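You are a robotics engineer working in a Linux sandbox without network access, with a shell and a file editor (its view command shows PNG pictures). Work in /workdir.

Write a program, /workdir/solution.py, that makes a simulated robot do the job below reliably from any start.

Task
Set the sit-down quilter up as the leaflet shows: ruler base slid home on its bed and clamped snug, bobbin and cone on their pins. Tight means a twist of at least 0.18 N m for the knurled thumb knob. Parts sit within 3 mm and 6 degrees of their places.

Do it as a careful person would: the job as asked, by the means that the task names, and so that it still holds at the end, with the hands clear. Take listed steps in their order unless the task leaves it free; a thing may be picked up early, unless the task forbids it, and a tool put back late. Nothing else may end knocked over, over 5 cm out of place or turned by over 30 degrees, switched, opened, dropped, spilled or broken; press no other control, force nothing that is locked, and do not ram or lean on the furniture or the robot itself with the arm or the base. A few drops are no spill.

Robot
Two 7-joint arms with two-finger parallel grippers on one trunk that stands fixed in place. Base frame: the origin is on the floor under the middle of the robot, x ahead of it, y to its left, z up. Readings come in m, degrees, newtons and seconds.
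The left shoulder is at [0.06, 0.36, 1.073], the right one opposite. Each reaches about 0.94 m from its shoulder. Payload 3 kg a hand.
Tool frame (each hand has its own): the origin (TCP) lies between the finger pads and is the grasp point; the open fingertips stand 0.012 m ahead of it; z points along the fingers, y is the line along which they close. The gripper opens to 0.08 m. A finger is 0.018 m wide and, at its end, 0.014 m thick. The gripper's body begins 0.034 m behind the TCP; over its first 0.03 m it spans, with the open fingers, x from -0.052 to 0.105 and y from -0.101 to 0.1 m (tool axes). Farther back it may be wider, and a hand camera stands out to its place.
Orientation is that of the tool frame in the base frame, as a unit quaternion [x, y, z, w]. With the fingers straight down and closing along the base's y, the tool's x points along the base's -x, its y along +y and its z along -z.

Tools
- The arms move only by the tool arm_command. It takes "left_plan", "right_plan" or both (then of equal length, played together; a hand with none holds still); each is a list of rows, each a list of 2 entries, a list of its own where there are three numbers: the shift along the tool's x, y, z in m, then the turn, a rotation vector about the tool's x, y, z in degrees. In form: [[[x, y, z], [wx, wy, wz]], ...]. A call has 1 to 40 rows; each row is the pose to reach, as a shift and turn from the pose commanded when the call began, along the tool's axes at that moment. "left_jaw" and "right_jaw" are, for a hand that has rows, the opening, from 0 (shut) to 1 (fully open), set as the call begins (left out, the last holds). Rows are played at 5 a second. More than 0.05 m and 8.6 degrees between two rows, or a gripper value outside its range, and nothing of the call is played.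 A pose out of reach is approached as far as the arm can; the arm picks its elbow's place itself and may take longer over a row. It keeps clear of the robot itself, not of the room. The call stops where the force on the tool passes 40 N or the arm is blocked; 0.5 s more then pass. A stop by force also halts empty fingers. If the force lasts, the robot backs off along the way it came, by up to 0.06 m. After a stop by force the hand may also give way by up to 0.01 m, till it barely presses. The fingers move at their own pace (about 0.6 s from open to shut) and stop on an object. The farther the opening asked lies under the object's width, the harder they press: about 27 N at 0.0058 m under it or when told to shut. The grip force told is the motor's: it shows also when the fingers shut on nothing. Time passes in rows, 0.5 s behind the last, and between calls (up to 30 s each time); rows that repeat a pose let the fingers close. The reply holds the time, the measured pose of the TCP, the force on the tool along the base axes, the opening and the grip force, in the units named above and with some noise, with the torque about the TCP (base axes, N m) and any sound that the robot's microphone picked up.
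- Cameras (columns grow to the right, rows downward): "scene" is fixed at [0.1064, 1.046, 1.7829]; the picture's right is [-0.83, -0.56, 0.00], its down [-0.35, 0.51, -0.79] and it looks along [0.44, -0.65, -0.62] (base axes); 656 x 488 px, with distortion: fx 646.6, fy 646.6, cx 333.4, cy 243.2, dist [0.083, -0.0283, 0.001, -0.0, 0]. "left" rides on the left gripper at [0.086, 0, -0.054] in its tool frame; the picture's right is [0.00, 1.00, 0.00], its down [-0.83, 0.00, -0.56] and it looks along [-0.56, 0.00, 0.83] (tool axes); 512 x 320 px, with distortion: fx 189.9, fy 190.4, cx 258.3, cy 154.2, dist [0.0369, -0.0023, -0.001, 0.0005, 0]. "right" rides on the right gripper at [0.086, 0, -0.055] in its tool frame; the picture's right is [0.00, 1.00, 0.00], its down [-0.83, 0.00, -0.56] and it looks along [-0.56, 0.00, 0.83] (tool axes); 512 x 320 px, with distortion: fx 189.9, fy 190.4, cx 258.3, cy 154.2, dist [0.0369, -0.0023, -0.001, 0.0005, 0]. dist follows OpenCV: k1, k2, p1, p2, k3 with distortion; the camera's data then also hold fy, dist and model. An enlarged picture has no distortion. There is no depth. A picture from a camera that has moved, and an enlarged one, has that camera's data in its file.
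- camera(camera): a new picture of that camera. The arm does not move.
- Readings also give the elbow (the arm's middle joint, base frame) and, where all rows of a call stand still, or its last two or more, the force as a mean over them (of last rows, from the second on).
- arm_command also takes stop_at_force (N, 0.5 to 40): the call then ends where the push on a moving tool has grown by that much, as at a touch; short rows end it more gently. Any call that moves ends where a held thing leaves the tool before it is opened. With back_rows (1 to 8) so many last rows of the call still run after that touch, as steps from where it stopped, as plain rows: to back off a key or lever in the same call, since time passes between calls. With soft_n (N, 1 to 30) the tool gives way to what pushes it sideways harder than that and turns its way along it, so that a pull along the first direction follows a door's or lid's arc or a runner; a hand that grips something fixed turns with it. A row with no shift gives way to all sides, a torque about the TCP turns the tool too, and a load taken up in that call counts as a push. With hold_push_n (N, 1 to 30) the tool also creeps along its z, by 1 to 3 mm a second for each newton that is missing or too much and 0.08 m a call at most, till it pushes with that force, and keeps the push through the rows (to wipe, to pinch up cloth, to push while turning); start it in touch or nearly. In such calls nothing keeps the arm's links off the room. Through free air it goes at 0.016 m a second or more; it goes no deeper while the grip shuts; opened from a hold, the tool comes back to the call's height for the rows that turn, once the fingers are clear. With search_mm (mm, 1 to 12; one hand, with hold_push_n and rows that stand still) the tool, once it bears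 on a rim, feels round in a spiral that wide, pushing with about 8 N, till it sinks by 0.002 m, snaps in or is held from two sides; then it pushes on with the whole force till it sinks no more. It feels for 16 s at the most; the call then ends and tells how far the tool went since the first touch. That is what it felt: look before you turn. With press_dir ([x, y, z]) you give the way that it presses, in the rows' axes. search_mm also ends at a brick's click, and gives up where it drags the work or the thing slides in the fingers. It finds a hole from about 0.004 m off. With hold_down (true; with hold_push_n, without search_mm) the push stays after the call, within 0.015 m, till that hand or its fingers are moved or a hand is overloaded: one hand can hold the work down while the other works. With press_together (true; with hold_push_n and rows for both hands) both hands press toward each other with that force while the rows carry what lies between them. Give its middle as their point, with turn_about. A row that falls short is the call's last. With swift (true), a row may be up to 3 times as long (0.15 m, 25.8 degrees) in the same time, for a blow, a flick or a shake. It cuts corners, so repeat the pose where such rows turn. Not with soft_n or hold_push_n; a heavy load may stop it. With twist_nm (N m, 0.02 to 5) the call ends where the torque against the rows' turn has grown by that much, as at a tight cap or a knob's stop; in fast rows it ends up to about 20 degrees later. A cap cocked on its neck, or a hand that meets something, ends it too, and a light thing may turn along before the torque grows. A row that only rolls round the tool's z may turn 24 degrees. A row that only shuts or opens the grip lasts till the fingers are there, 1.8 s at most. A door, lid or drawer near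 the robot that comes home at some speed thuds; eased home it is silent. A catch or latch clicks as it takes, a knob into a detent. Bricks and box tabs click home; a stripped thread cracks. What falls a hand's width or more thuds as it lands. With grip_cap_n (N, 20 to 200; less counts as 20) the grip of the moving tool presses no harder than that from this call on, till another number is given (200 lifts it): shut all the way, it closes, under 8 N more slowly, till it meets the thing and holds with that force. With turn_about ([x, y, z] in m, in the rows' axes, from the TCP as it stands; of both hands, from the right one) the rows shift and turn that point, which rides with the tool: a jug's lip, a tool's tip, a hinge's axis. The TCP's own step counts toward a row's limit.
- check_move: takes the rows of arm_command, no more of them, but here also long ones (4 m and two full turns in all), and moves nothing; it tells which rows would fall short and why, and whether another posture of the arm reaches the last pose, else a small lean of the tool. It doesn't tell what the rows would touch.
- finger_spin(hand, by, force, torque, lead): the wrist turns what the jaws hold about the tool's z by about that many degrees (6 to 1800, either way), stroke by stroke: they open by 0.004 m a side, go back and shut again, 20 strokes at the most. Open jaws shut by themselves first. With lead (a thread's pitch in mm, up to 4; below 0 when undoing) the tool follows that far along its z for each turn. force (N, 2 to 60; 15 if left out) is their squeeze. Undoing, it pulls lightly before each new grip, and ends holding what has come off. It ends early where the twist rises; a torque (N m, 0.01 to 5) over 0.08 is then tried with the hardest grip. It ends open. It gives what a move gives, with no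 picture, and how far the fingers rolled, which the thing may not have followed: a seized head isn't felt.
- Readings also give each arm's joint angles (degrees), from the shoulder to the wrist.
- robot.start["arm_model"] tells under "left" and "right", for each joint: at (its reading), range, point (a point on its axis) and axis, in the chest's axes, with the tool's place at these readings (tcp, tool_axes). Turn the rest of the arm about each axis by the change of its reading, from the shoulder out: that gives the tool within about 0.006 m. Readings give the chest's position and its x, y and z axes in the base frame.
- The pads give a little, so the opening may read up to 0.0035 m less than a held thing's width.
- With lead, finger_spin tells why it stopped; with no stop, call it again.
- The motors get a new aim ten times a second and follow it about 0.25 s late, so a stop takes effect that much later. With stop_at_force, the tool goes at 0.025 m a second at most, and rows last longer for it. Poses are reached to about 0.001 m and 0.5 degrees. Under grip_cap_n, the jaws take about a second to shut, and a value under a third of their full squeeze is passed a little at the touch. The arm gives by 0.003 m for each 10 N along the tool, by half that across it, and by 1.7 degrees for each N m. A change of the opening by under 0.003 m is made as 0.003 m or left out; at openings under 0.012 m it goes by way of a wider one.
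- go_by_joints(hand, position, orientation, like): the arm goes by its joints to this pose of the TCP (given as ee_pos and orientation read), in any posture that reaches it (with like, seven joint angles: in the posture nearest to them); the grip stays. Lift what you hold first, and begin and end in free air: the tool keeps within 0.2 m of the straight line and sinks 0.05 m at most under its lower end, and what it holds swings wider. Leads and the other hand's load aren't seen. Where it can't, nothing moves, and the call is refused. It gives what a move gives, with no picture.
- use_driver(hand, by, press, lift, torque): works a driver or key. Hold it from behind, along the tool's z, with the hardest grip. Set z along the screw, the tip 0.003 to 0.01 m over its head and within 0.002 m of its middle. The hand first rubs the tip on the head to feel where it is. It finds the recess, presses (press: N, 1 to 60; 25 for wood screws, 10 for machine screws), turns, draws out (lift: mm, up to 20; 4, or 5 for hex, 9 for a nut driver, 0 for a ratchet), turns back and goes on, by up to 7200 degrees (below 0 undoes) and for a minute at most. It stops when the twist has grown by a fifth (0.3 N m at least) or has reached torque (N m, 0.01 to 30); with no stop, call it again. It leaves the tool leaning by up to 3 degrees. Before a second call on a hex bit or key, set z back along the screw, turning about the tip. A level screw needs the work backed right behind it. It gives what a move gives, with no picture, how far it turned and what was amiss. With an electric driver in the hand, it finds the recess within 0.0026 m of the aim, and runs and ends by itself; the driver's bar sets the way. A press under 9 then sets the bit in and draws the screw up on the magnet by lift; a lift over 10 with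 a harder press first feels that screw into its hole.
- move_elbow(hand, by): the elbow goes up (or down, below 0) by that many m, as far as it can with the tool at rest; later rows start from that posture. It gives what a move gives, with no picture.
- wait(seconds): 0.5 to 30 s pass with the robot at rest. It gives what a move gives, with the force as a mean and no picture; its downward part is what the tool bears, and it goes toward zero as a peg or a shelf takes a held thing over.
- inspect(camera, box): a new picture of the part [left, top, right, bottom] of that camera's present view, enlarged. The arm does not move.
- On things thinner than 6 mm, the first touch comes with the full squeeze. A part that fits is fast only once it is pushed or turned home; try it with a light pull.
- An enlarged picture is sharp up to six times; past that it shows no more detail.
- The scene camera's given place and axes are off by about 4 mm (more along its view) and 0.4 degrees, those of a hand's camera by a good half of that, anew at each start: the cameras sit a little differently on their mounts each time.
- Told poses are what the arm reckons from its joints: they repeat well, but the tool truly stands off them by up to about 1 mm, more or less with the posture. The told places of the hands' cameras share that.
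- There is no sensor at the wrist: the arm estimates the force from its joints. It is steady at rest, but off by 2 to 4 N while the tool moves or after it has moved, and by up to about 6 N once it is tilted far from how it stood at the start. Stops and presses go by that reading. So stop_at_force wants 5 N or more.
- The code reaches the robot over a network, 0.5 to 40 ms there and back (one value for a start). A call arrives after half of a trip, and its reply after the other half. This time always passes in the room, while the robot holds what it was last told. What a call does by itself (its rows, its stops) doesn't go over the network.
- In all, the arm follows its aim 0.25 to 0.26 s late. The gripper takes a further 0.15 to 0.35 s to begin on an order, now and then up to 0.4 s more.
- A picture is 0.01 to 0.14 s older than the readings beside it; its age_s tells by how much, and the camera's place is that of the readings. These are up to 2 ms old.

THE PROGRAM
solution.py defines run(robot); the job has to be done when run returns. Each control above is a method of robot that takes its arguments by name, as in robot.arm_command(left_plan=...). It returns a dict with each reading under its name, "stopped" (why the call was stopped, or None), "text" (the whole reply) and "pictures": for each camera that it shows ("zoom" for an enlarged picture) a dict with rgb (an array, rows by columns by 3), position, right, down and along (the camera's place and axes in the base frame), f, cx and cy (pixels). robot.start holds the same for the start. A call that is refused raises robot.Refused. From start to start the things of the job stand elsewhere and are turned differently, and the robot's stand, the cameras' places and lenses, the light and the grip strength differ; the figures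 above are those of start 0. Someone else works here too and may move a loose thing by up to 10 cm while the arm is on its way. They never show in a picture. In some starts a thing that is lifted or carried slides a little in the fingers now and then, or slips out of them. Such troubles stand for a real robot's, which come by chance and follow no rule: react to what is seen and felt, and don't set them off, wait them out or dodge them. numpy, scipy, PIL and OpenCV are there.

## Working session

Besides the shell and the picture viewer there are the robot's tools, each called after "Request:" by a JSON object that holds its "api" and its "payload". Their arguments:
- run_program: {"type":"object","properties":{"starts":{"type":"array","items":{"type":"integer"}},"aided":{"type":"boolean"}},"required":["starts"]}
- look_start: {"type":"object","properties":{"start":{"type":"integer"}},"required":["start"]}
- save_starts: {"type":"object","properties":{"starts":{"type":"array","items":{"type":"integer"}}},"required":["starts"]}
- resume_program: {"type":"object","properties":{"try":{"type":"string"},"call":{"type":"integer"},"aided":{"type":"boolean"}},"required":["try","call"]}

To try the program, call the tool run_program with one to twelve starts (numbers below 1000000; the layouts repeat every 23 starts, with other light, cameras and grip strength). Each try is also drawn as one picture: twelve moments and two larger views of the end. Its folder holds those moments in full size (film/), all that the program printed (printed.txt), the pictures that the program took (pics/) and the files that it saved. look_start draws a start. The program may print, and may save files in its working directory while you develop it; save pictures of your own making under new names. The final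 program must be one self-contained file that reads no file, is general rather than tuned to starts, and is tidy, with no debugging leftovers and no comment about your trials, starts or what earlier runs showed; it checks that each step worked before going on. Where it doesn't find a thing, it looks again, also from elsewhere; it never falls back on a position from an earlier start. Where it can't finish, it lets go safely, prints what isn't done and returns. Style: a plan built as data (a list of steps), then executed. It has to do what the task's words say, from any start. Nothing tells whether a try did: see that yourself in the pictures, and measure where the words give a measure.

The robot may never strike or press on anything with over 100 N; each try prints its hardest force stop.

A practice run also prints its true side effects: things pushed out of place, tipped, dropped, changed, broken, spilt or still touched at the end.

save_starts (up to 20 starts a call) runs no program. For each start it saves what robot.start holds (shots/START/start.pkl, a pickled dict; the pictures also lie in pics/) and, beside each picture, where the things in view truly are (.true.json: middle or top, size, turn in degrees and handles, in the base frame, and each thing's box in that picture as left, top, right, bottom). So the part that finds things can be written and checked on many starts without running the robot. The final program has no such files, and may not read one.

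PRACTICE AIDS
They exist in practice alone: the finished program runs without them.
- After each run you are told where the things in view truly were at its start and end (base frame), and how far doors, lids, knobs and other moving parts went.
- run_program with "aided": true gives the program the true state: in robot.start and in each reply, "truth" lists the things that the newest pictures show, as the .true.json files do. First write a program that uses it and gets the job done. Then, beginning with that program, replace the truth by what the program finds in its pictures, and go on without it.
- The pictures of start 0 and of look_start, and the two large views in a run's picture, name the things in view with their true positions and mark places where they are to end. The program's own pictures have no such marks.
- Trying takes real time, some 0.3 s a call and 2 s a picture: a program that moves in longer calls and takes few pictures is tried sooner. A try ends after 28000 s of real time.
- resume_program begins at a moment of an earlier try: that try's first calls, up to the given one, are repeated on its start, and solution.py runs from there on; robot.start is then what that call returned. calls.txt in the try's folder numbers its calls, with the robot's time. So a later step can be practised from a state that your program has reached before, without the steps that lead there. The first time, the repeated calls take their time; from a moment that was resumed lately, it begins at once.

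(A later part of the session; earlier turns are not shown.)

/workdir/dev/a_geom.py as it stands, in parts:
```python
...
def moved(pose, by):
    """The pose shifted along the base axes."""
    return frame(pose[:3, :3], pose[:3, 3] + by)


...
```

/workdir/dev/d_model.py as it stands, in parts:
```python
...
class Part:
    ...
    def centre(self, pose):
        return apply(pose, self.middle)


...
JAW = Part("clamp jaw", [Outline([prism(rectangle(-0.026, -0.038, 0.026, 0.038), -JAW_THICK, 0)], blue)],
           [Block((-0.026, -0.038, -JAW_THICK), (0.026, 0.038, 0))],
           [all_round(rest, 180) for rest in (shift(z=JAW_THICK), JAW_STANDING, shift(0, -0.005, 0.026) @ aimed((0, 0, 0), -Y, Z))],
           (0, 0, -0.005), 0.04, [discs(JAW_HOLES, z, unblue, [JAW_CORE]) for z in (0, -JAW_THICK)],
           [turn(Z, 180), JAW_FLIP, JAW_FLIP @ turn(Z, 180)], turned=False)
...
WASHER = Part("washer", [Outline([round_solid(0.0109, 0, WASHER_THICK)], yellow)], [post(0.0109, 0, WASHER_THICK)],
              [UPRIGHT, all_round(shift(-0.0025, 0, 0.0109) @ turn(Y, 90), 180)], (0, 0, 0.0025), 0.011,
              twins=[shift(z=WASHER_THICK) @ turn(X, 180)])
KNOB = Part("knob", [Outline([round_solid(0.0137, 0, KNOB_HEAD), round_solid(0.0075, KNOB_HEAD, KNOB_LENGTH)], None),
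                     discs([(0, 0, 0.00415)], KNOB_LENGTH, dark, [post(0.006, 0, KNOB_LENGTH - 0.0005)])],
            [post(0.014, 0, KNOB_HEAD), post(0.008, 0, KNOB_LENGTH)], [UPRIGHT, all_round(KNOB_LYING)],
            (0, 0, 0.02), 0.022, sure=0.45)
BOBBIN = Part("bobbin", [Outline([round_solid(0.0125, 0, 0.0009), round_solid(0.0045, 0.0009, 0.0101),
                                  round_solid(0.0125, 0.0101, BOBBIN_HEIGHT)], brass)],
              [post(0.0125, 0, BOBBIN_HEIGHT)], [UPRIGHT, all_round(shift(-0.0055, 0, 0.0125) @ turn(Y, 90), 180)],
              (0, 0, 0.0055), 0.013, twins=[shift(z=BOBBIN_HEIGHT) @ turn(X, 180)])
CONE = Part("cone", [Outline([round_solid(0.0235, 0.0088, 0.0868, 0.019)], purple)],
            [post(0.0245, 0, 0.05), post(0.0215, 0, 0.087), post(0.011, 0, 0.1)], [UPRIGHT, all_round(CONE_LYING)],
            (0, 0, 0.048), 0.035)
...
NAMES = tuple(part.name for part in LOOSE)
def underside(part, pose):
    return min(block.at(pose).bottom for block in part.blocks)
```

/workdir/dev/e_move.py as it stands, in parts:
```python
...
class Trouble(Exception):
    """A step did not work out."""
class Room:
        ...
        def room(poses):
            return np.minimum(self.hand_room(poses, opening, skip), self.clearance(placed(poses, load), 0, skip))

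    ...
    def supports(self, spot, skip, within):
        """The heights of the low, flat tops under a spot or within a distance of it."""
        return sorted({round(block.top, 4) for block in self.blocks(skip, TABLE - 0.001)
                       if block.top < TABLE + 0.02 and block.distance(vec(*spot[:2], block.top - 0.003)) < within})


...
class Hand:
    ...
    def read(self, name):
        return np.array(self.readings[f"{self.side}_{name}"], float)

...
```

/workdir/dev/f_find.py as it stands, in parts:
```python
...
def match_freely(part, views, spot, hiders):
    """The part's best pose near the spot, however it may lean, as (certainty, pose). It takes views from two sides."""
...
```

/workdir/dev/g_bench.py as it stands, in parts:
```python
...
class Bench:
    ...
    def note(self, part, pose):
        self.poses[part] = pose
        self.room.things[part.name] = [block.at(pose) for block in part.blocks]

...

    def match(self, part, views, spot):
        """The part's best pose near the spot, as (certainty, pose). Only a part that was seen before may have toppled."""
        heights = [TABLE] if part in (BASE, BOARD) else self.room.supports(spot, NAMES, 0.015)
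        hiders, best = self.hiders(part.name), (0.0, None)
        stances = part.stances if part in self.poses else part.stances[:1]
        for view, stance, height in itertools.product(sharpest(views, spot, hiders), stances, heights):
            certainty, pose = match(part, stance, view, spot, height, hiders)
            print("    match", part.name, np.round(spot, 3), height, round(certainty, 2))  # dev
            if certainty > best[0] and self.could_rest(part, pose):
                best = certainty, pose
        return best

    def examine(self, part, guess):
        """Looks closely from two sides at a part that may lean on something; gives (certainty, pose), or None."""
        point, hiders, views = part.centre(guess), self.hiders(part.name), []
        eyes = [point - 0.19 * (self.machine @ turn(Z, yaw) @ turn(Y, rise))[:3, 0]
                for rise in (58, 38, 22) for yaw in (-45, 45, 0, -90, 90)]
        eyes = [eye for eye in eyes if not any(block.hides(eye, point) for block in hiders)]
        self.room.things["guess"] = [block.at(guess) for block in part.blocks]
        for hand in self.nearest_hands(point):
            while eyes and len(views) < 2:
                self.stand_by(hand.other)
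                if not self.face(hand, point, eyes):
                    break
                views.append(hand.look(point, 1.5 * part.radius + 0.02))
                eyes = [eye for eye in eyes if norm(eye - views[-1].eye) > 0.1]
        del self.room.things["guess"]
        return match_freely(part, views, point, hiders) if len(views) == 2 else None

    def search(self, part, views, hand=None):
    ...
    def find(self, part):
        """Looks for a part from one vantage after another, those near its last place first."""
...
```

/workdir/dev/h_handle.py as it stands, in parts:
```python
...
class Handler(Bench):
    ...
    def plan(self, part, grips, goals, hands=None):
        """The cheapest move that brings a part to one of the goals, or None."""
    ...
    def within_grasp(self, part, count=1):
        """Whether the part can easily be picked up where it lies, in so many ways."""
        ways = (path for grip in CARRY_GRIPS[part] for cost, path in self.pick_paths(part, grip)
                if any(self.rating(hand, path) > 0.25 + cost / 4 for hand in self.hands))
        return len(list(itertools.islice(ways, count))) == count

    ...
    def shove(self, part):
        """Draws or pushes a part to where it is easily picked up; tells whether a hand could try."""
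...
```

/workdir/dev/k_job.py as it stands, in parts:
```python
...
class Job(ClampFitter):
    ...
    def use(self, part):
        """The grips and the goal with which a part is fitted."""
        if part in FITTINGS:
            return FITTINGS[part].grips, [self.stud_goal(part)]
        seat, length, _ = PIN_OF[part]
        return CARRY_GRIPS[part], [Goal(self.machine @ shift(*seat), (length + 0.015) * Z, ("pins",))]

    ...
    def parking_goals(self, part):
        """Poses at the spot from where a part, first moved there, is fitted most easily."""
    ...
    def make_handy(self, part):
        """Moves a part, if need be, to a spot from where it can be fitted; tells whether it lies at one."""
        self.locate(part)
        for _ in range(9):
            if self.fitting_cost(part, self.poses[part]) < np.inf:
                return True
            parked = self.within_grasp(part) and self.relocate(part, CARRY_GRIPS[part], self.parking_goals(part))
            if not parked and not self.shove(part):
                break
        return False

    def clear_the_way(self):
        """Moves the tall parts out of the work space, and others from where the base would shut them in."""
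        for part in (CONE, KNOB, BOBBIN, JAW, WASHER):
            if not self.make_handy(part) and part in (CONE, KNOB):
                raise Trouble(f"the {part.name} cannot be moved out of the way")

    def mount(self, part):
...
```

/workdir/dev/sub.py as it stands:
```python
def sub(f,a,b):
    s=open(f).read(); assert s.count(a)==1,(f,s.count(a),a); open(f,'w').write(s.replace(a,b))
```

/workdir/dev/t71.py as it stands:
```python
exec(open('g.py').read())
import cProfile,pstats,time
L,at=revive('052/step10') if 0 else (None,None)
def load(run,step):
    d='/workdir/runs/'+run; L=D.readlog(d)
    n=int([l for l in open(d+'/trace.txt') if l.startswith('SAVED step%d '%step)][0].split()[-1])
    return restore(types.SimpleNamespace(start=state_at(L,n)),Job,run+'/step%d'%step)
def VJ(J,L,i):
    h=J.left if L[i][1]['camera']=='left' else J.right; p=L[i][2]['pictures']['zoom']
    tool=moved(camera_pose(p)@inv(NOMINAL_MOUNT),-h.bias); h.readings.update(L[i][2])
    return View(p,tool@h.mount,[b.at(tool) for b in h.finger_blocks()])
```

View /workdir/runs/061_start12/film.png

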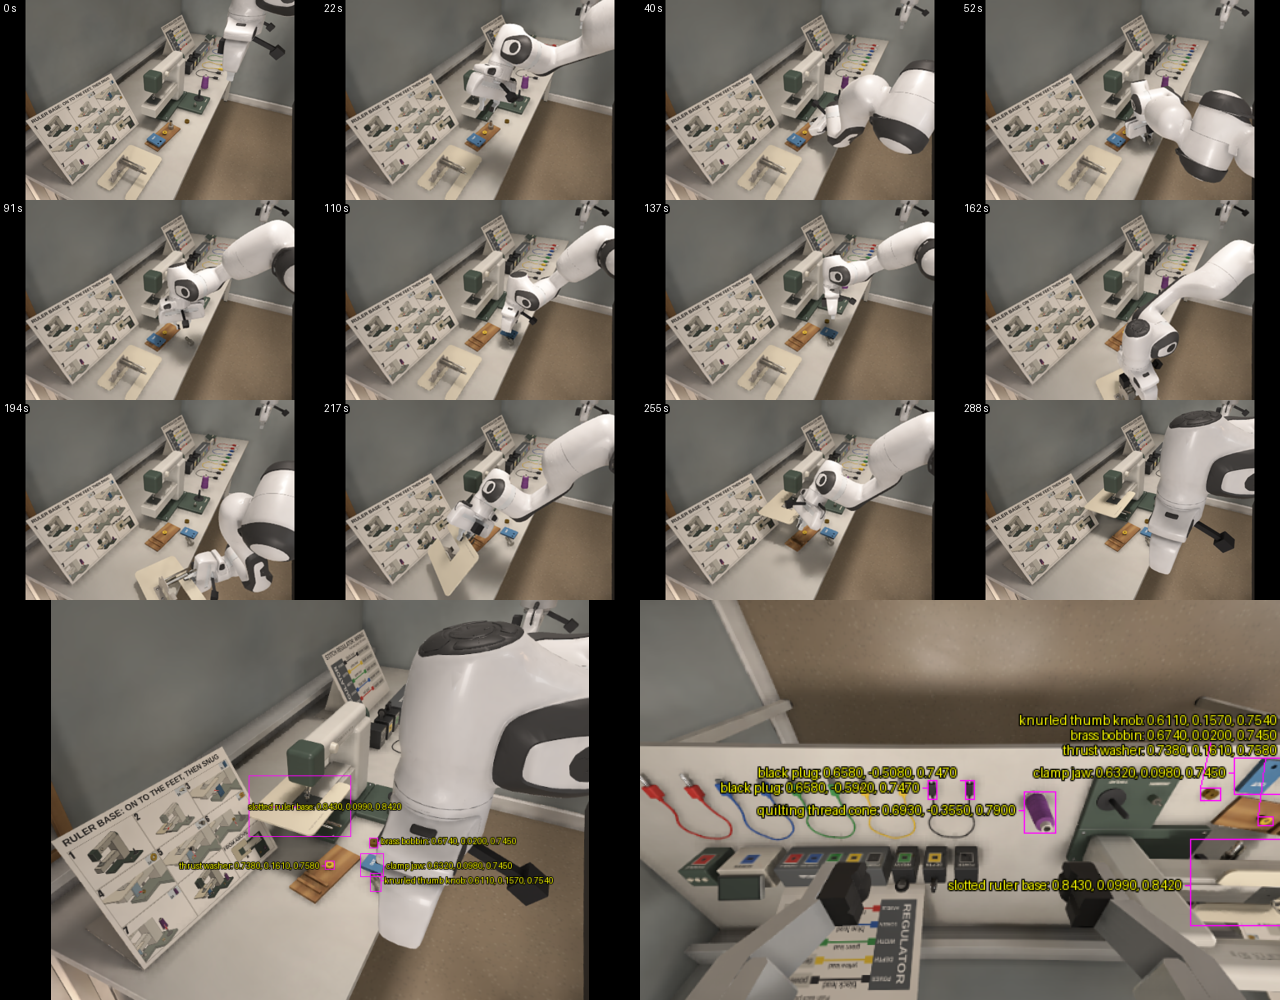

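View /workdir/runs/061_start17/film.png

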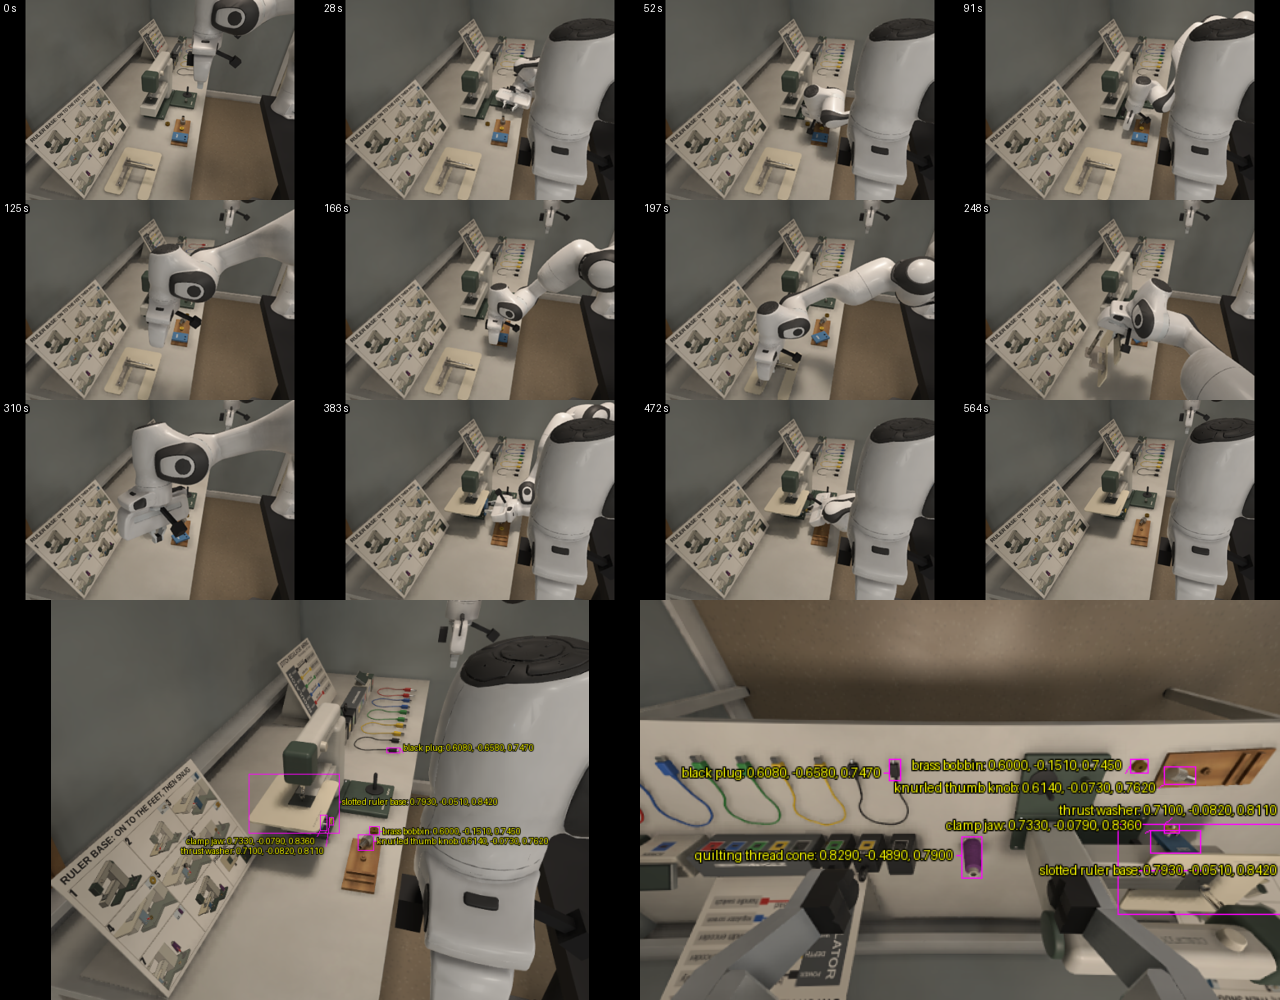

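```bash
cd /workdir/dev; cat > /tmp/e.py <<'EOF'
from sub import sub
sub('g_bench.py','''        return match_freely(part, views, point, hiders) if len(views) == 2 else None
''','''        if len(views) < 2:
            return None
        certainty, pose = match_freely(part, views, point, hiders)
        return certainty, self.resting(part, pose)
''')
sub('g_bench.py','''    def match(self, part, views, spot):
''','''    def resting(self, part, pose):
        """The pose, raised or lowered on to the top that the part nearly lies on."""
        bottom = underside(part, pose)
        gap = min((top - bottom for top in self.room.supports(part.centre(pose), NAMES, part.radius)), key=abs, default=1)
        return moved(pose, gap * Z) if -0.003 < gap < 0.005 else pose

    def match(self, part, views, spot):
''')
sub('k_job.py','''            if not parked and not self.shove(part):
                break
        return False
''','''            if not parked and not self.shove(part):
                break
        self.find(part)
        return False
''')
sub('k_job.py','''        for part in (CONE, KNOB, BOBBIN, JAW, WASHER):
            if not self.make_handy(part) and part in (CONE, KNOB):
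                raise Trouble(f"the {part.name} cannot be moved out of the way")
''','''        awkward = [part for part in (CONE, KNOB, BOBBIN, JAW, WASHER) if not self.make_handy(part)]
        for part in awkward:
            if not self.make_handy(part) and part in (CONE, KNOB):
                raise Trouble(f"the {part.name} cannot be moved out of the way")
''')
EOF
PYTHONPATH=. python3 /tmp/e.py; cat i_base.py j_clamp.py; cat rs.sh
```

```text
# ---------------------------------------------------------------- the ruler base

ROD_GRIPS = [Grip(aimed((0.005, -0.0476, STUD[2]), Z, side * X) @ turn(Y, side * tilt), 0.027, tilt / 30)
             for side in (-1, 1) for tilt in (0, 12, 24)]
EDGE_GRIP = Grip(shift(-0.059, -0.028, PLATE / 2) @ turn(Z, 10) @ aimed((0, 0, 0), X, -Y), PLATE)
# Where the gripped edge passes while the base is turned over: x, y, z, yaw and pitch (180 is upside down).
FLIP = [(-0.12, 0.24, 0.205, 240, 118), (-0.12, 0.24, 0.205, 90, 118), (-0.12, 0.24, 0.205, 70, 90),
        (-0.11, 0.23, 0.195, 55, 45), (-0.09, 0.18, 0.146, 30, 0)]
# How far off the bed's end the base is: before it goes on, where the hand lets go of it, and at home.
OFF_BED, HALF_ON, HOME = 0.155, 0.01, -0.0346


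class BaseFitter(Handler):
    """Turns the ruler base over and slides it on to the bed."""

    def on_bed(self, y, x=0.0, z=0.0):
        return self.machine @ shift(x, y, BED_TOP + z)

    def edge_path(self, base):
        at = base @ EDGE_GRIP.pose
        return [at @ shift(z=-0.05), at, moved(at, 0.05 * Z)]

    def flip_postures(self, base):
        """Postures that lift the base and turn it right side up; it hangs so that its weight cannot twist it."""
        path, local = self.edge_path(base), self.on_machine(base)
        start, end = (self.on_bed(y, 0, 0.003) @ EDGE_GRIP.pose for y in (OFF_BED, HALF_ON))
        pitch = np.degrees(np.arccos(local[2, 2]))
        ahead = [station for station in FLIP if station[4] < pitch] + [(*self.on_machine(start)[:3, 3], 0, 0)]
        yaw = ahead[0][3] + wrap(yaw_of(local @ turn(Z, 90)) - 90 - ahead[0][3])
        stations = np.array([(*self.on_machine(path[-1])[:3, 3], yaw, pitch), *ahead])
        way = [self.machine @ on_plane(*station[:4]) @ turn(Y, station[4]) @ frame(EDGE_GRIP.pose[:3, :3])
               for a, b in zip(stations, stations[1:])
               for station in np.linspace(a, b, int(norm((b - a) / (0.06, 0.06, 0.06, 22, 22))) + 2)[1:]]
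        return self.left.postures_along(way, [start, end], path)

    def bring_to_edge(self):
        """Lays the upturned base over the table's edge, where its plate can be gripped."""
        places = [self.machine @ on_plane(self.table_front - 0.021, y, PLATE, yaw) @ turn(X, 180)
                  @ shift(*-EDGE_GRIP.pose[:2, 3]) for y in (0.22, 0.25, 0.28) for yaw in (55, 50, 60, 45, 70)]
        if any(np.less(apart(place, self.poses[BASE]), (0.008, 6)).all() for place in places):
            return
        for place in places:
            room = self.room.clearance(apply(place, BASE.corners), 0, (BASE.name, "table"))
            if room > 0.01 and self.flip_postures(place) is not None:
                if self.relocate(BASE, ROD_GRIPS, [Goal(place)], [self.left]):
                    return
        raise Trouble("the ruler base cannot be brought to the table's edge")

    def turn_over(self):
        """Takes the base by its edge and brings it, right side up, before the bed's free end."""
        hand, path = self.left, self.edge_path(self.poses[BASE])
        postures = self.flip_postures(self.poses[BASE])
        if postures is None:
            raise Trouble("the left arm cannot turn the ruler base over")
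        hand.travel(path, EDGE_GRIP.opening, postures[0])
        if not self.grasp(hand, BASE, EDGE_GRIP):
            hand.go(path[0])
            self.forget(BASE)
            raise Trouble("the ruler base's edge could not be gripped")
        hand.go(path[2], step=0.008)
        hand.hop_along(postures[2:])
        self.check_hold(hand)

    def sight_plate(self, base, freedom):
        """Looks down on the bed and gives the base's pose. While the bed is bare, renews the machine's pose too."""
        hand, middle = self.right, apply(self.machine, (0, 0, BED_TOP))
        eyes = apply(self.machine, [(-0.13, -0.06, 0.4), (-0.17, -0.1, 0.4), (-0.2, -0.14, 0.38), (-0.2, -0.06, 0.3)])
        if not self.face(hand, middle, eyes):
            raise Trouble("the right hand cannot look at the bed")
        views = [hand.look(apply(base, BASE.middle), 0.14), hand.look(middle, 0.07)]
        hiders = [block.at(self.left.pose) for block in self.left.finger_blocks() + [CAMERA]] + self.hiders(BASE.name)
        bare = self.left.holding
        machine, share = fit([NEEDLE_PLATE if bare else NEEDLE_TOP], self.machine, views, level(0.004), 0.006)
        seen, base_share = fit([PLATE_TOP], base, views, freedom, 0.008, hiders, shift(*apply(base, EDGE_GRIP.pose[:3, 3])))
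        print("  needle", round(share, 2), self.on_machine(machine)[:3, 3] * 1000)  # dev
        print("  plate", round(base_share, 2), apply(inv(base), seen[:3, 3]) * 1000, rotation_to(base, seen), (inv(machine) @ seen)[:3, 3] * 1000)  # dev
        if min(share, base_share) < 0.4:
            raise Trouble("the ruler base is not seen at the bed")
        if bare:
            self.place_machine(machine)
        return self.machine @ inv(machine) @ seen

    def slide_on(self):
        """Slides the held base along the bed until it rests there."""
        hand = self.left
        for x, z in ((0.0005, 0.0012), (0.0015, 0.002), (0.0015, 0), (-0.0005, 0.003)):
            seen = self.sight_plate(hand.load, level(0.006, 0.0005, 4, 0.3))
            if not np.less(apart(seen, hand.load), (0.0015, 0.8)).all():
                hand.seat = inv(hand.pose) @ seen
            fingertip = apply(inv(hand.seat), 0.012 * Z)
            end = HALF_ON if fingertip[0] < -BED_HALF - 0.0035 else 0.012 - fingertip[1]
            print("  fingertip", fingertip, end)  # dev
            start, *way = (pose @ inv(hand.seat) for pose in (
                self.on_bed(OFF_BED, x, z + 0.002), self.on_bed(0.128, x, z + 0.002), self.on_bed(0.118, x, z),
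                self.on_bed(end, x, z), self.on_bed(end)))
            hand.go(start, step=0.01)
            hand.settle(start)
            if not hand.slide(*way, step=0.005, stop_at_force=12) or self.on_machine(hand.load)[1, 3] < HALF_ON + 0.035:
                return self.let_go_of_plate()
            hand.go(moved(hand.aim, (start[1, 3] - hand.aim[1, 3]) * Y), start, step=0.008)
        raise Trouble("the ruler base does not go on to the bed")

    def let_go_of_plate(self):
        hand, pose = self.left, self.left.load
        hand.fingers(0.024)
        hand.part = None
        self.note(BASE, pose)
        hand.go(moved(hand.aim, self.machine[:3, :3] @ (-0.05, 0.005, 0)), step=0.012)

    def put_base_on(self):
        self.locate(BASE)
        if self.poses[BASE][2, 2] < 0:
            self.bring_to_edge()
        self.turn_over()
        self.slide_on()
        self.stand_by(self.right)

    def push_home(self):
        """Pushes the base along the bed by its shut end until its slot meets the needle plate."""
        def pusher(y, z=0.0):
            return self.on_bed(y + SHUT_END + 0.009, 0, z) @ turn(Y, -tilt) @ aimed((0, 0, 0.005), -Z, Y)

        hand, begin = self.left, self.on_machine(self.poses[BASE])[1, 3] + 0.015
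        for tilt in (0, 20, 35, 50):
            path = [pusher(begin, 0.04), pusher(begin), pusher(HOME), pusher(HOME + 0.01), pusher(HOME + 0.01, 0.05)]
            if hand.posture_for(path)[0] > 0.5:
                break
        self.stand_by(self.right)
        hand.travel(path, 0)
        hand.go(path[1])
        hand.slide(pusher(HOME + 0.004), step=0.005, stop_at_force=12)
        hand.slide(pusher(HOME - 0.004), step=0.001, stop_at_force=7)
        reached = max(self.on_machine(hand.pose)[1, 3] - SHUT_END - 0.009, HOME)
        hand.go(pusher(reached + 0.01), pusher(reached + 0.01, 0.05))
        self.note(BASE, self.on_bed(reached))
        if not self.is_home():
            raise Trouble("the ruler base is not home")

    def is_home(self):
        self.stand_by(self.left)
        self.note(BASE, self.sight_plate(self.poses[BASE], level(0.004, 0, 1)))
        x, y, _ = apply(inv(self.on_bed(HOME)), self.poses[BASE][:3, 3])
        return abs(x) < 0.0025 and y < 0.0015

    def keep_home(self):
        """Pushes the base home again if the work on its clamp has shifted it."""
        if not self.is_home():
            self.push_home()


# ---------------------------------------------------------------- the clamp

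class Fitting:
    """How a part goes on to the stud.

    entry is its pose as it meets the stud's tip, in the base's axes. It is offered at one of the heights
    (mm over the stud's axis) after the other, pushed on to the given depth, and is well on from the depth
    called enough. Where it catches, it is eased so many times, raised by rise and twisted either way.
    """

    def __init__(self, entry, grips, heights, depth, enough, easings, rise, twist):
        self.entry, self.grips, self.heights, self.depth, self.enough = entry, grips, heights, depth, enough
        self.easings, self.rise, self.twist = easings, rise, twist


THREAD_START, THREAD_END, THREAD_PITCH = 0.018, 0.0254, 0.00125
FITTINGS = {
    JAW: Fitting(aimed((-JAW_THICK, 0.002, 0.025), -X, -Y),
                 [from_above(0.052, 0.002 - JAW_THICK, tilt, (0, y), -90, 10 * abs(y + 0.01) + tilt / 150)
                  for tilt in (-10, -20, -28) for y in (-0.01, 0, -0.02)],
                 heights=(0.4, 1.8, -1, 3, -2.2), depth=0.039, enough=0.032, easings=2, rise=0.0007, twist=0),
    WASHER: Fitting(aimed((0, 0, 0), -X, Z),
                    [from_above(0.0218, 0.0008, tilt, cost=tilt / 150) for tilt in (-10, -20, -28)],
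                    heights=(-1, -2, 0, -3, 1), depth=0.0135, enough=0.011, easings=0, rise=0, twist=8),
    KNOB: Fitting(aimed((-KNOB_LENGTH, 0, 0), X, -Z),
                  [Grip(shift(0.004) @ across(0.028, 0.01, tilt, 0).pose, 0.028, cost)
                   for tilt, cost in ((133, 0), (125, 0.1))],
                  heights=(1.2, 0, 2.6, -0.8, -1.9), depth=THREAD_START, enough=0.015, easings=2, rise=0.0007, twist=18)}
JAW_DEPTH = 0.041
KNOB_ON_STUD = [Outline(KNOB.features[0].solids, None, keep=lambda points: points[:, 2] < KNOB_LENGTH - 0.008),
                Outline([WASHER.features[0].solids[0] + KNOB_LENGTH * Z], yellow, KNOB.blocks)]
SQUARING_GRIP = from_above(0.058, 0.0045 - JAW_THICK, -24, (0, 0.014), -90)
# Once the pads slip on the tight knob, at least this much of their twist (N m) lasts after a stroke has ended.
LASTING_TWIST, FELT_STROKES = 0.11, 6
WRIST_GIVE = 1.7  # degrees for each N m


def stroke(knob, grip, first, last, depth, gain=0.0):
    """Tool poses that turn the knob from one angle to another at a depth on the stud, going deeper by gain."""
    return [knob @ shift(z=depth + k * gain - THREAD_END) @ turn(Z, first + k * (last - first)) @ grip.pose
            for k in np.linspace(0, 1, int(abs(last - first) / 7) + 2)]


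class ClampFitter(BaseFitter):
    """Puts jaw, washer and knob on the ruler base's stud and tightens the knob."""

    knob_depth = THREAD_START

    def on_stud(self, part, base, depth):
        return base @ shift(*STUD) @ shift(depth) @ FITTINGS[part].entry

    def stud_goal(self, part):
        fitting, base = FITTINGS[part], self.on_bed(HOME)
        return Goal(self.on_stud(part, base, fitting.depth - 0.004), -(fitting.depth + 0.014) * base[:3, 0],
                    (BASE.name, "machine"), fitting.twist)

    def sight_rods(self, hand):
        return self.sight(hand, ROD_ENDS, self.poses[BASE], [STUD, GUIDE], BASE.name)

    def push_on(self, hand, pose, base):
        """Pushes the held part on to the stud; where it misses, looks again and tries a little higher and lower."""
        part, start = hand.part, hand.aim
        spin = frame((inv(self.stud_goal(part).pose) @ pose)[:3, :3])
        for height in FITTINGS[part].heights:
            def tool(depth, rise=0.0, twist=0.0):
                seat = self.on_stud(part, moved(base, (height / 1000 + rise) * Z), depth) @ turn(Z, twist) @ spin
                return seat @ inv(hand.seat)

            depth = self.feel_along(hand, tool, FITTINGS[part])
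            if depth >= FITTINGS[part].enough:
                hand.go(tool(depth - 0.0005, -0.0008))
                self.release(hand, self.on_stud(part, self.poses[BASE], depth))
                return self.confirm(hand, part, self.on_stud(part, base, depth))
            hand.go(tool(-0.008), start, step=0.003)
            base = self.sight_rods(hand)
            self.check_hold(hand)
        raise Trouble(f"the {part.name} does not go on to the stud")

    def feel_along(self, hand, tool, fitting):
        """Advances step by step, easing the part where it catches; tells how deep it went freely.

        The loose base tips under a light push, so a catch shows only as a small, steady force.
        """
        def push_at(depth):
            stopped = hand.slide(tool(depth, rise), step=0.001, stop_at_force=8)
            if not hand.holding:
                raise Trouble(f"the {hand.part.name} has left the fingers")
            return np.inf if stopped else -hand.read("mean force") @ self.machine[:3, 0]

        hand.go(tool(-0.008), step=0.008)
        hand.settle(tool(-0.008))
        rise, catches, free_depth = 0.0, 0, 0.0
        unloaded = min(np.median([push_at(depth) for depth in (-0.005, -0.003, -0.001)]), 5)
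        for depth in np.linspace(0.0015, fitting.depth, int(fitting.depth / 0.0022) + 2):
            push = push_at(depth) - unloaded
            print("   feel", round(depth * 1000, 1), round(push, 1), np.round(hand.read("mean force"), 1))  # dev
            if push < 3.5:
                free_depth = depth
            elif depth >= fitting.enough + 0.002 or catches == fitting.easings + int(depth / 0.009):
                return free_depth
            else:
                rise, catches = fitting.rise, catches + 1
                hand.slide(*[tool(depth, rise, k * fitting.twist) for k in (-1, 1, 0)], degrees=5)
        return free_depth

    def reach_for_knob(self):
        """Brings up the hand that turns the knob farthest in one stroke.

        Gives the hand, its grip, that twist, and the pose in which it sees the knob end up.
        """
        base = self.poses[BASE]
        knob = self.on_stud(KNOB, base, THREAD_END)
        hands = sorted(self.hands, key=lambda hand: norm(hand.pose[:3, 3] - knob[:3, 3]))
        for hand, twist, grip in itertools.product(hands, (25, 18, 10), FITTINGS[KNOB].grips):
            goal = Goal(knob, -0.008 * base[:3, 0], (BASE.name,), twist)
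            paths = sorted(self.put_paths(KNOB, grip, [goal]), key=lambda option: apart(hand.pose, option[1][1])[1])
            for _, path in paths:
                if hand.posture_for(path[-1:] + path)[0] > 0.15:
                    self.stand_by(hand.other)
                    hand.travel(path[-1:] + path, grip.opening)
                    expected = self.on_stud(KNOB, base, self.knob_depth)
                    seen = self.sight(hand, KNOB_ON_STUD, expected, [-0.002 * Z, (-0.016, 0, 0.03)],
                                      KNOB.name, WASHER.name, BASE.name)
                    miss = seen[:3, 3] - expected[:3, 3] - 0.0003 * base[:3, 1]
                    return hand, grip, twist, moved(path[1] @ inv(grip.pose), miss)
        raise Trouble("no hand can turn the knob")

    def turn_knob(self, hand, grip, twist, knob, idle=False):
        """Makes one stroke and goes back; gives the twist against it, as the wrist's torque and its give show it."""
        opening, axis = grip.width + 0.008, knob[:3, 2]
        forth = stroke(knob, grip, -twist, twist, self.knob_depth, 0.0006)
        hand.aim = moved(hand.aim, 0.3 * (hand.pose[:3, 3] - hand.aim[:3, 3]))
        hand.send(forth[:1] * 5 + forth, opening if idle else 0)
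        give = hand.pose[:3, :3] @ rotation_to(hand.pose, forth[-1]) @ axis
        felt = (give / WRIST_GIVE - hand.read("wrist_torque") @ axis) / 2
        gripped = abs(hand.gap - grip.width) < 0.004
        print("   stroke", int(idle), round(self.knob_depth * 1000, 1), round(felt, 2), round(give, 2), hand.read("force"), hand.read("grasp_force"))  # dev
        if gripped:
            self.knob_depth = min(self.knob_depth + THREAD_PITCH * twist / 180, THREAD_END)
        hand.send([hand.aim] * 5 + stroke(knob, grip, twist, -twist, self.knob_depth), opening)
        if not (gripped or idle):
            raise Trouble("the knob is not between the fingers")
        return felt

    def tighten(self):
        """Screws the knob down, then goes on until it holds against the hardest grip."""
        hand, grip, twist, knob = hold = self.reach_for_knob()
        start, felt = hand.aim, []
        hand.go(*stroke(knob, grip, 0, -twist, self.knob_depth), step=0.008, stop_at_force=15)
        while self.knob_depth < THREAD_END:
            self.turn_knob(*hold)
        idle = np.mean([self.turn_knob(*hold, idle=True) for _ in range(FELT_STROKES)])
        tight = False
        while not tight and len(felt) < 3 * FELT_STROKES:
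            felt.append(self.turn_knob(*hold) - idle)
            tight = len(felt) >= FELT_STROKES and np.mean(felt[-FELT_STROKES:]) > LASTING_TWIST
        print("  TWIST", np.round(felt, 2), round(np.mean(felt[-FELT_STROKES:]), 2), round(idle, 2))  # dev
        hand.go(knob @ grip.pose, start, step=0.012)
        if not tight:
            raise Trouble("the knob does not come tight")
        self.confirm(hand, KNOB, knob)
        for part, depth in ((JAW, JAW_DEPTH), (WASHER, THREAD_END + WASHER_THICK), (KNOB, THREAD_END)):
            self.note(part, self.on_stud(part, self.poses[BASE], depth))

    def jaw_lean(self):
        """Looks at the clamp from the front and tells by how many degrees the jaw leans."""
        upright = self.on_stud(JAW, self.poses[BASE], JAW_DEPTH)
        point = JAW.centre(upright)
        eyes = [point + self.machine[:3, :3] @ (-0.17, y, z) for z in (0.02, 0.05, 0.08) for y in (0, 0.05, -0.05)]
        hiders = [block.at(self.poses[part]) for part in (BASE, KNOB) for block in part.blocks[:2]]
        for hand in sorted(self.hands, key=lambda hand: norm(hand.pose[:3, 3] - point)):
            self.stand_by(hand.other)
            if self.face(hand, point, eyes):
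                view, seen = hand.look(point, 0.055), upright
                for _ in range(2):
                    seen, share = fit(JAW.features, seen, [view], level(0.004, 0.003, 3, 8), 0.005, hiders)
                print("  jaw", round(share, 2), (seen[:3, 3] - upright[:3, 3]) * 1000, rotation_to(upright, seen))  # dev
                if share > 0.5:
                    return rotation_to(upright, seen)[2]
        raise Trouble("the clamp jaw is not seen on its rods")

    def roll_jaw(self, lean):
        """Takes the leaning jaw by its edges and rolls it upright about the stud."""
        upright, hole = self.on_stud(JAW, self.poses[BASE], JAW_DEPTH), shift(*JAW_HOLES[0][:2])
        leaning, rolled = (upright @ hole @ turn(Z, angle) @ inv(hole) for angle in (lean, -0.15 * lean))
        at, end = leaning @ SQUARING_GRIP.pose, rolled @ SQUARING_GRIP.pose
        path = [at @ shift(z=-0.05), at, end]
        hand = max(self.hands, key=lambda hand: hand.posture_for(path)[0] - norm(hand.pose[:3, 3] - at[:3, 3]))
        self.stand_by(hand.other)
        hand.travel(path, SQUARING_GRIP.opening)
        seen = self.sight(hand, JAW.features, leaning, [(-0.026, 0, 0.001), (0.026, 0, 0.001)], JAW.name)
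        miss = seen[:3, 3] - leaning[:3, 3]
        if not hand.slide(moved(at, miss), step=0.008, stop_at_force=8):
            hand.fingers(0)
            hand.slide(moved(end, miss), degrees=1, rest=4)
            hand.fingers(SQUARING_GRIP.opening)
        hand.go(hand.aim @ shift(z=-0.05), step=0.012)

    def square_jaw(self):
        """Where the turning knob has rolled the jaw on its rods, sets it straight and makes sure of the knob again."""
        lean = self.jaw_lean()
        for tolerance in (2.5, 3.5):
            if abs(lean) > tolerance:
                self.roll_jaw(lean)
                self.tighten()
                lean = self.jaw_lean()
        if abs(lean) > 6:
            raise Trouble("the clamp jaw leans")
#!/bin/bash
# rs.sh NNN_startX step [extra files] : build a program that resumes from that step
cd /workdir/dev; echo "run = resume_run('$1/step$2', $2)" > /tmp/z.py; ./mk.sh x0.py y0.py "${@:3}" /tmp/z.py; grep "SAVED step$2" ../runs/$1/trace.txt; head -1 ../runs/$1/calls.txt
```

```bash
cd /workdir/dev; cat > t97.py <<'EOF'
exec(open('t71.py').read())
J=load('061_start12',4); print(underside(JAW,J.poses[JAW])); J.note(JAW,J.resting(JAW,J.poses[JAW])); print(underside(JAW,J.poses[JAW]))
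print(bool(J.plan(JAW,*J.use(JAW))), J.within_grasp(JAW), len(J.parking_goals(JAW)))
J=load('061_start17',6); J.note(KNOB,moved(J.poses[KNOB],-0.002*Z)); print(bool(J.plan(KNOB,*J.use(KNOB)))); J.note(KNOB,J.resting(KNOB,J.poses[KNOB])); print(underside(KNOB,J.poses[KNOB]),bool(J.plan(KNOB,*J.use(KNOB))))
EOF
python3 t97.py; for s in 13 14 15 16; do echo "== $s"; grep -E "^STEP|FORCED|TROUBLE|^drag|^park|examined|STOP|TWIST|  jaw " ../runs/061_start$s/trace.txt | grep -v -E "STEP|twist_nm" | sed -E 's/ M\[.*STOP stopped/ /' | cut -c1-150; done
```

```text
0.7387863426991168
0.74
plan clamp jaw left 0.66 1 [[-0.13, -0.11, -0.98], [0.98, -0.0, -0.17]]
plan clamp jaw left 1.86 6 [[0.47, -0.0, -0.88], [0.88, -0.0, -0.47]]
plan clamp jaw left 0.71 2 [[-0.17, 0.0, -0.98], [0.98, -0.0, -0.17]]
plan clamp jaw left 0.82 2 [[-0.13, 0.11, -0.98], [0.98, -0.0, -0.17]]
plan clamp jaw left 0.73 2 [[-0.13, -0.11, -0.98], [0.98, -0.0, -0.17]]
plan clamp jaw left 1.21 6 [[0.17, -0.0, -0.98], [0.98, -0.0, -0.17]]
plan clamp jaw left 1.21 1 [[-0.0, 0.0, -1.0], [0.0, 0.0, -1.0]]
park clamp jaw [-0.17  0.2   0.  ] 1.21
False True 4
plan knob right 1.45 1 [[0.23, 0.64, -0.73], [0.68, -0.0, -0.73]]
True
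plan knob right 0.79 1 [[0.23, 0.64, -0.73], [0.68, -0.0, -0.73]]
0.748 True
== 13
park knob [-0.16 -0.1   0.01] 2.71
park knob [-0.22  0.02  0.  ] 1.56
drag bobbin [('left', 0.04, 1.0)] [0.   0.04 0.  ] 0.002
park clamp jaw [-0.18 -0.49  0.  ] 2.36
park clamp jaw [-0.22 -0.16  0.  ] 1.44
[109] go_ l0 t178 [0.7288,0.3462,0.8325] F[-1.1,0.3,7.4]  (left hand): the held thing left the tool; the commanded pose is now the measured one
TROUBLE the left arm was stopped on its way (stopped (left hand): the held thing left the tool; the commanded pose is now the measured one)
[193] arm l11 t303 [0.8279,0.1226,0.885] F[1.7,3.9,1.6]  in row 9 (left hand): the force on the tool changed by as much as was asked; the commanded po
  examined knob 0.45 [0.61  0.078 0.754] 0 -0.0001
park knob [-0.22  0.02  0.  ] 0.86
  TWIST [0.16 0.37 0.2  0.18 0.23 0.28] 0.24 -0.01
  jaw 0.65 [ 0.9577  2.1034 -0.1444] [-5.619  -0.6085 -0.6929]
== 14
park knob [-0.22 -0.16 -0.  ] 1.41
park clamp jaw [-0.14  0.03  0.02] 2.73
park clamp jaw [-0.14 -0.49  0.  ] 2.03
park clamp jaw [-0.2  -0.49 -0.  ] 1.93
  examined knob 0.49 [0.556 0.149 0.754] 0 -0.0002
  TWIST [0.46 0.42 0.41 0.53 0.55 0.48] 0.47 0.05
  jaw 0.99 [ 1.0961 -1.9487 -0.7031] [ 0.5994  1.3176 -0.2234]
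park bobbin [-0.22 -0.16  0.  ] 0.86
== 15
park knob [-0.18 -0.16  0.01] 2.8
park knob [-0.2  -0.49  0.  ] 2.5
park bobbin [-0.1  -0.45  0.  ] 2.4
park bobbin [-0.18 -0.55  0.  ] 2.47
park bobbin [-0.12  0.02  0.  ] 3.5
[56] arm r6 t110 [0.6691,-0.1378,0.7637] F[0.5,-1.3,1.5]  in row 5 (right hand): the force on the tool changed by as much as was asked; the commanded 
  examined bobbin 0.99 [ 0.672 -0.142  0.745] 0 -0.0007
drag bobbin [('left', 0.04, 0.87)] [0.02 0.03 0.  ] 0.002
park bobbin [-0.14 -0.45  0.  ] 1.94
[122] arm r9 t228 [0.635,-0.3891,0.754] F[-1.5,-0.57,2.92]  in row 9 (right hand): the force on the tool changed by as much as was asked; the commande
park clamp jaw [-0.18 -0.04  0.02] 1.27
  TWIST [0.25 0.28 0.12 0.34 0.23 0.25] 0.25 0.01
  jaw 0.92 [ 3.527  -1.0001 -1.394 ] [-1.9162 -3.8717 -5.7401]
  TWIST [0.14 0.21 0.2  0.3  0.25 0.29] 0.23 -0.0
  jaw 0.91 [ 3.4689  1.5361 -1.5891] [-1.7636 -3.4222 -0.3337]
== 16
park cone [-0.2  -0.49  0.  ] 0.86
park knob [-0.22 -0.1   0.  ] 1.45
drag bobbin [('left', 0.08, 0.22)] [0.   0.08 0.  ] 0.002
park bobbin [-0.22  0.02  0.  ] 1.28
park clamp jaw [-0.08 -0.49  0.  ] 3.57
[244] arm l10 t393 [0.7783,0.0722,0.8848] F[-2.02,6.12,1.16]  in row 10 (left hand): the force on the tool changed by as much as was asked; the comman
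  TWIST [-0.03  0.19  0.35  0.34  0.36  0.34] 0.26 0.16
  jaw 0.95 [ 2.5871 -1.8344 -0.9154] [ 0.6146 -4.9462 -5.9633]
  TWIST [0.31 0.24 0.3  0.23 0.2  0.21] 0.25 0.19
  jaw 0.82 [ 3.0416  1.2407 -0.7463] [-0.6002 -4.9915 -0.335 ]
```

```bash
cd /workdir/dev && ls && cat mk.sh && wc -l [a-k]_*.py
```

```text
a_geom.py
b_kin.py
bak1
bak2
bak3
bak4
bak5
bak6
c_vis.py
d_model.py
devlib.py
e1.py
e10.py
e11.py
e12.py
e13.py
e14.py
e15.py
e16.py
e17.py
e18.py
e19.py
e2.py
e20.py
e21.py
e3.py
e30.py
e4.py
e5.py
e6.py
e7.py
e8.py
e9.py
e_move.py
f_find.py
g.py
g_bench.py
h_handle.py
i_base.py
j_clamp.py
k_job.py
last.sh
lib0.py
logrob.py
mk.sh
mont.py
o1.txt
o2.txt
old
pic.py
ptf.sh
rs.sh
sim.py
sub.py
survey.pkl
t1.py
t10.py
t11.py
t12.py
t13.py
t14.py
t15.py
t16.py
t2.py
t20.py
t21.py
t22.py
t23.py
t24.py
t25.py
t26.py
t27.py
t28.py
t29.py
t3.py
t30.py
t31.py
t32.py
t33.py
t34.py
t35.py
t36.py
t37.py
t4.py
t40.py
t41.py
t42.py
t43.py
t44.py
t45.py
t5.py
t50.py
t51.py
t52.py
t53.py
t54.py
t55.py
t6.py
t60.py
t61.py
t62.py
t63.py
t64.py
t65.py
t66.py
t67.py
t68.py
t69.py
t7.py
t70.py
t71.py
t72.py
t73.py
t74.py
t75.py
t76.py
t77.py
t78.py
t79.py
t8.py
t80.py
t81.py
t82.py
t83.py
t84.py
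t85.py
t86.py
t87.py
t88.py
t89.py
t9.py
t90.py
t91.py
t92.py
t93.py
t94.py
t95.py
t96.py
t97.py
tf.py
tr.sh
x0.py
y0.py
z1.py
z2.py
z3.py
z5.py
z6.py
z7.py
z8.py
z9.py
#!/bin/bash
cd /workdir/dev; cat [a-z]_*.py "$@" logrob.py > ../solution.py; python3 -m py_compile ../solution.py
   108 a_geom.py
   127 b_kin.py
   342 c_vis.py
   148 d_model.py
   449 e_move.py
    96 f_find.py
   192 g_bench.py
   407 h_handle.py
   150 i_base.py
   210 j_clamp.py
   189 k_job.py
  2418 total
```

```bash
cd /workdir/dev && mkdir -p bak7 && cp [a-k]_*.py bak7/ && ./mk.sh x0.py && wc -l ../solution.py
```

```text
2480 ../solution.py
```

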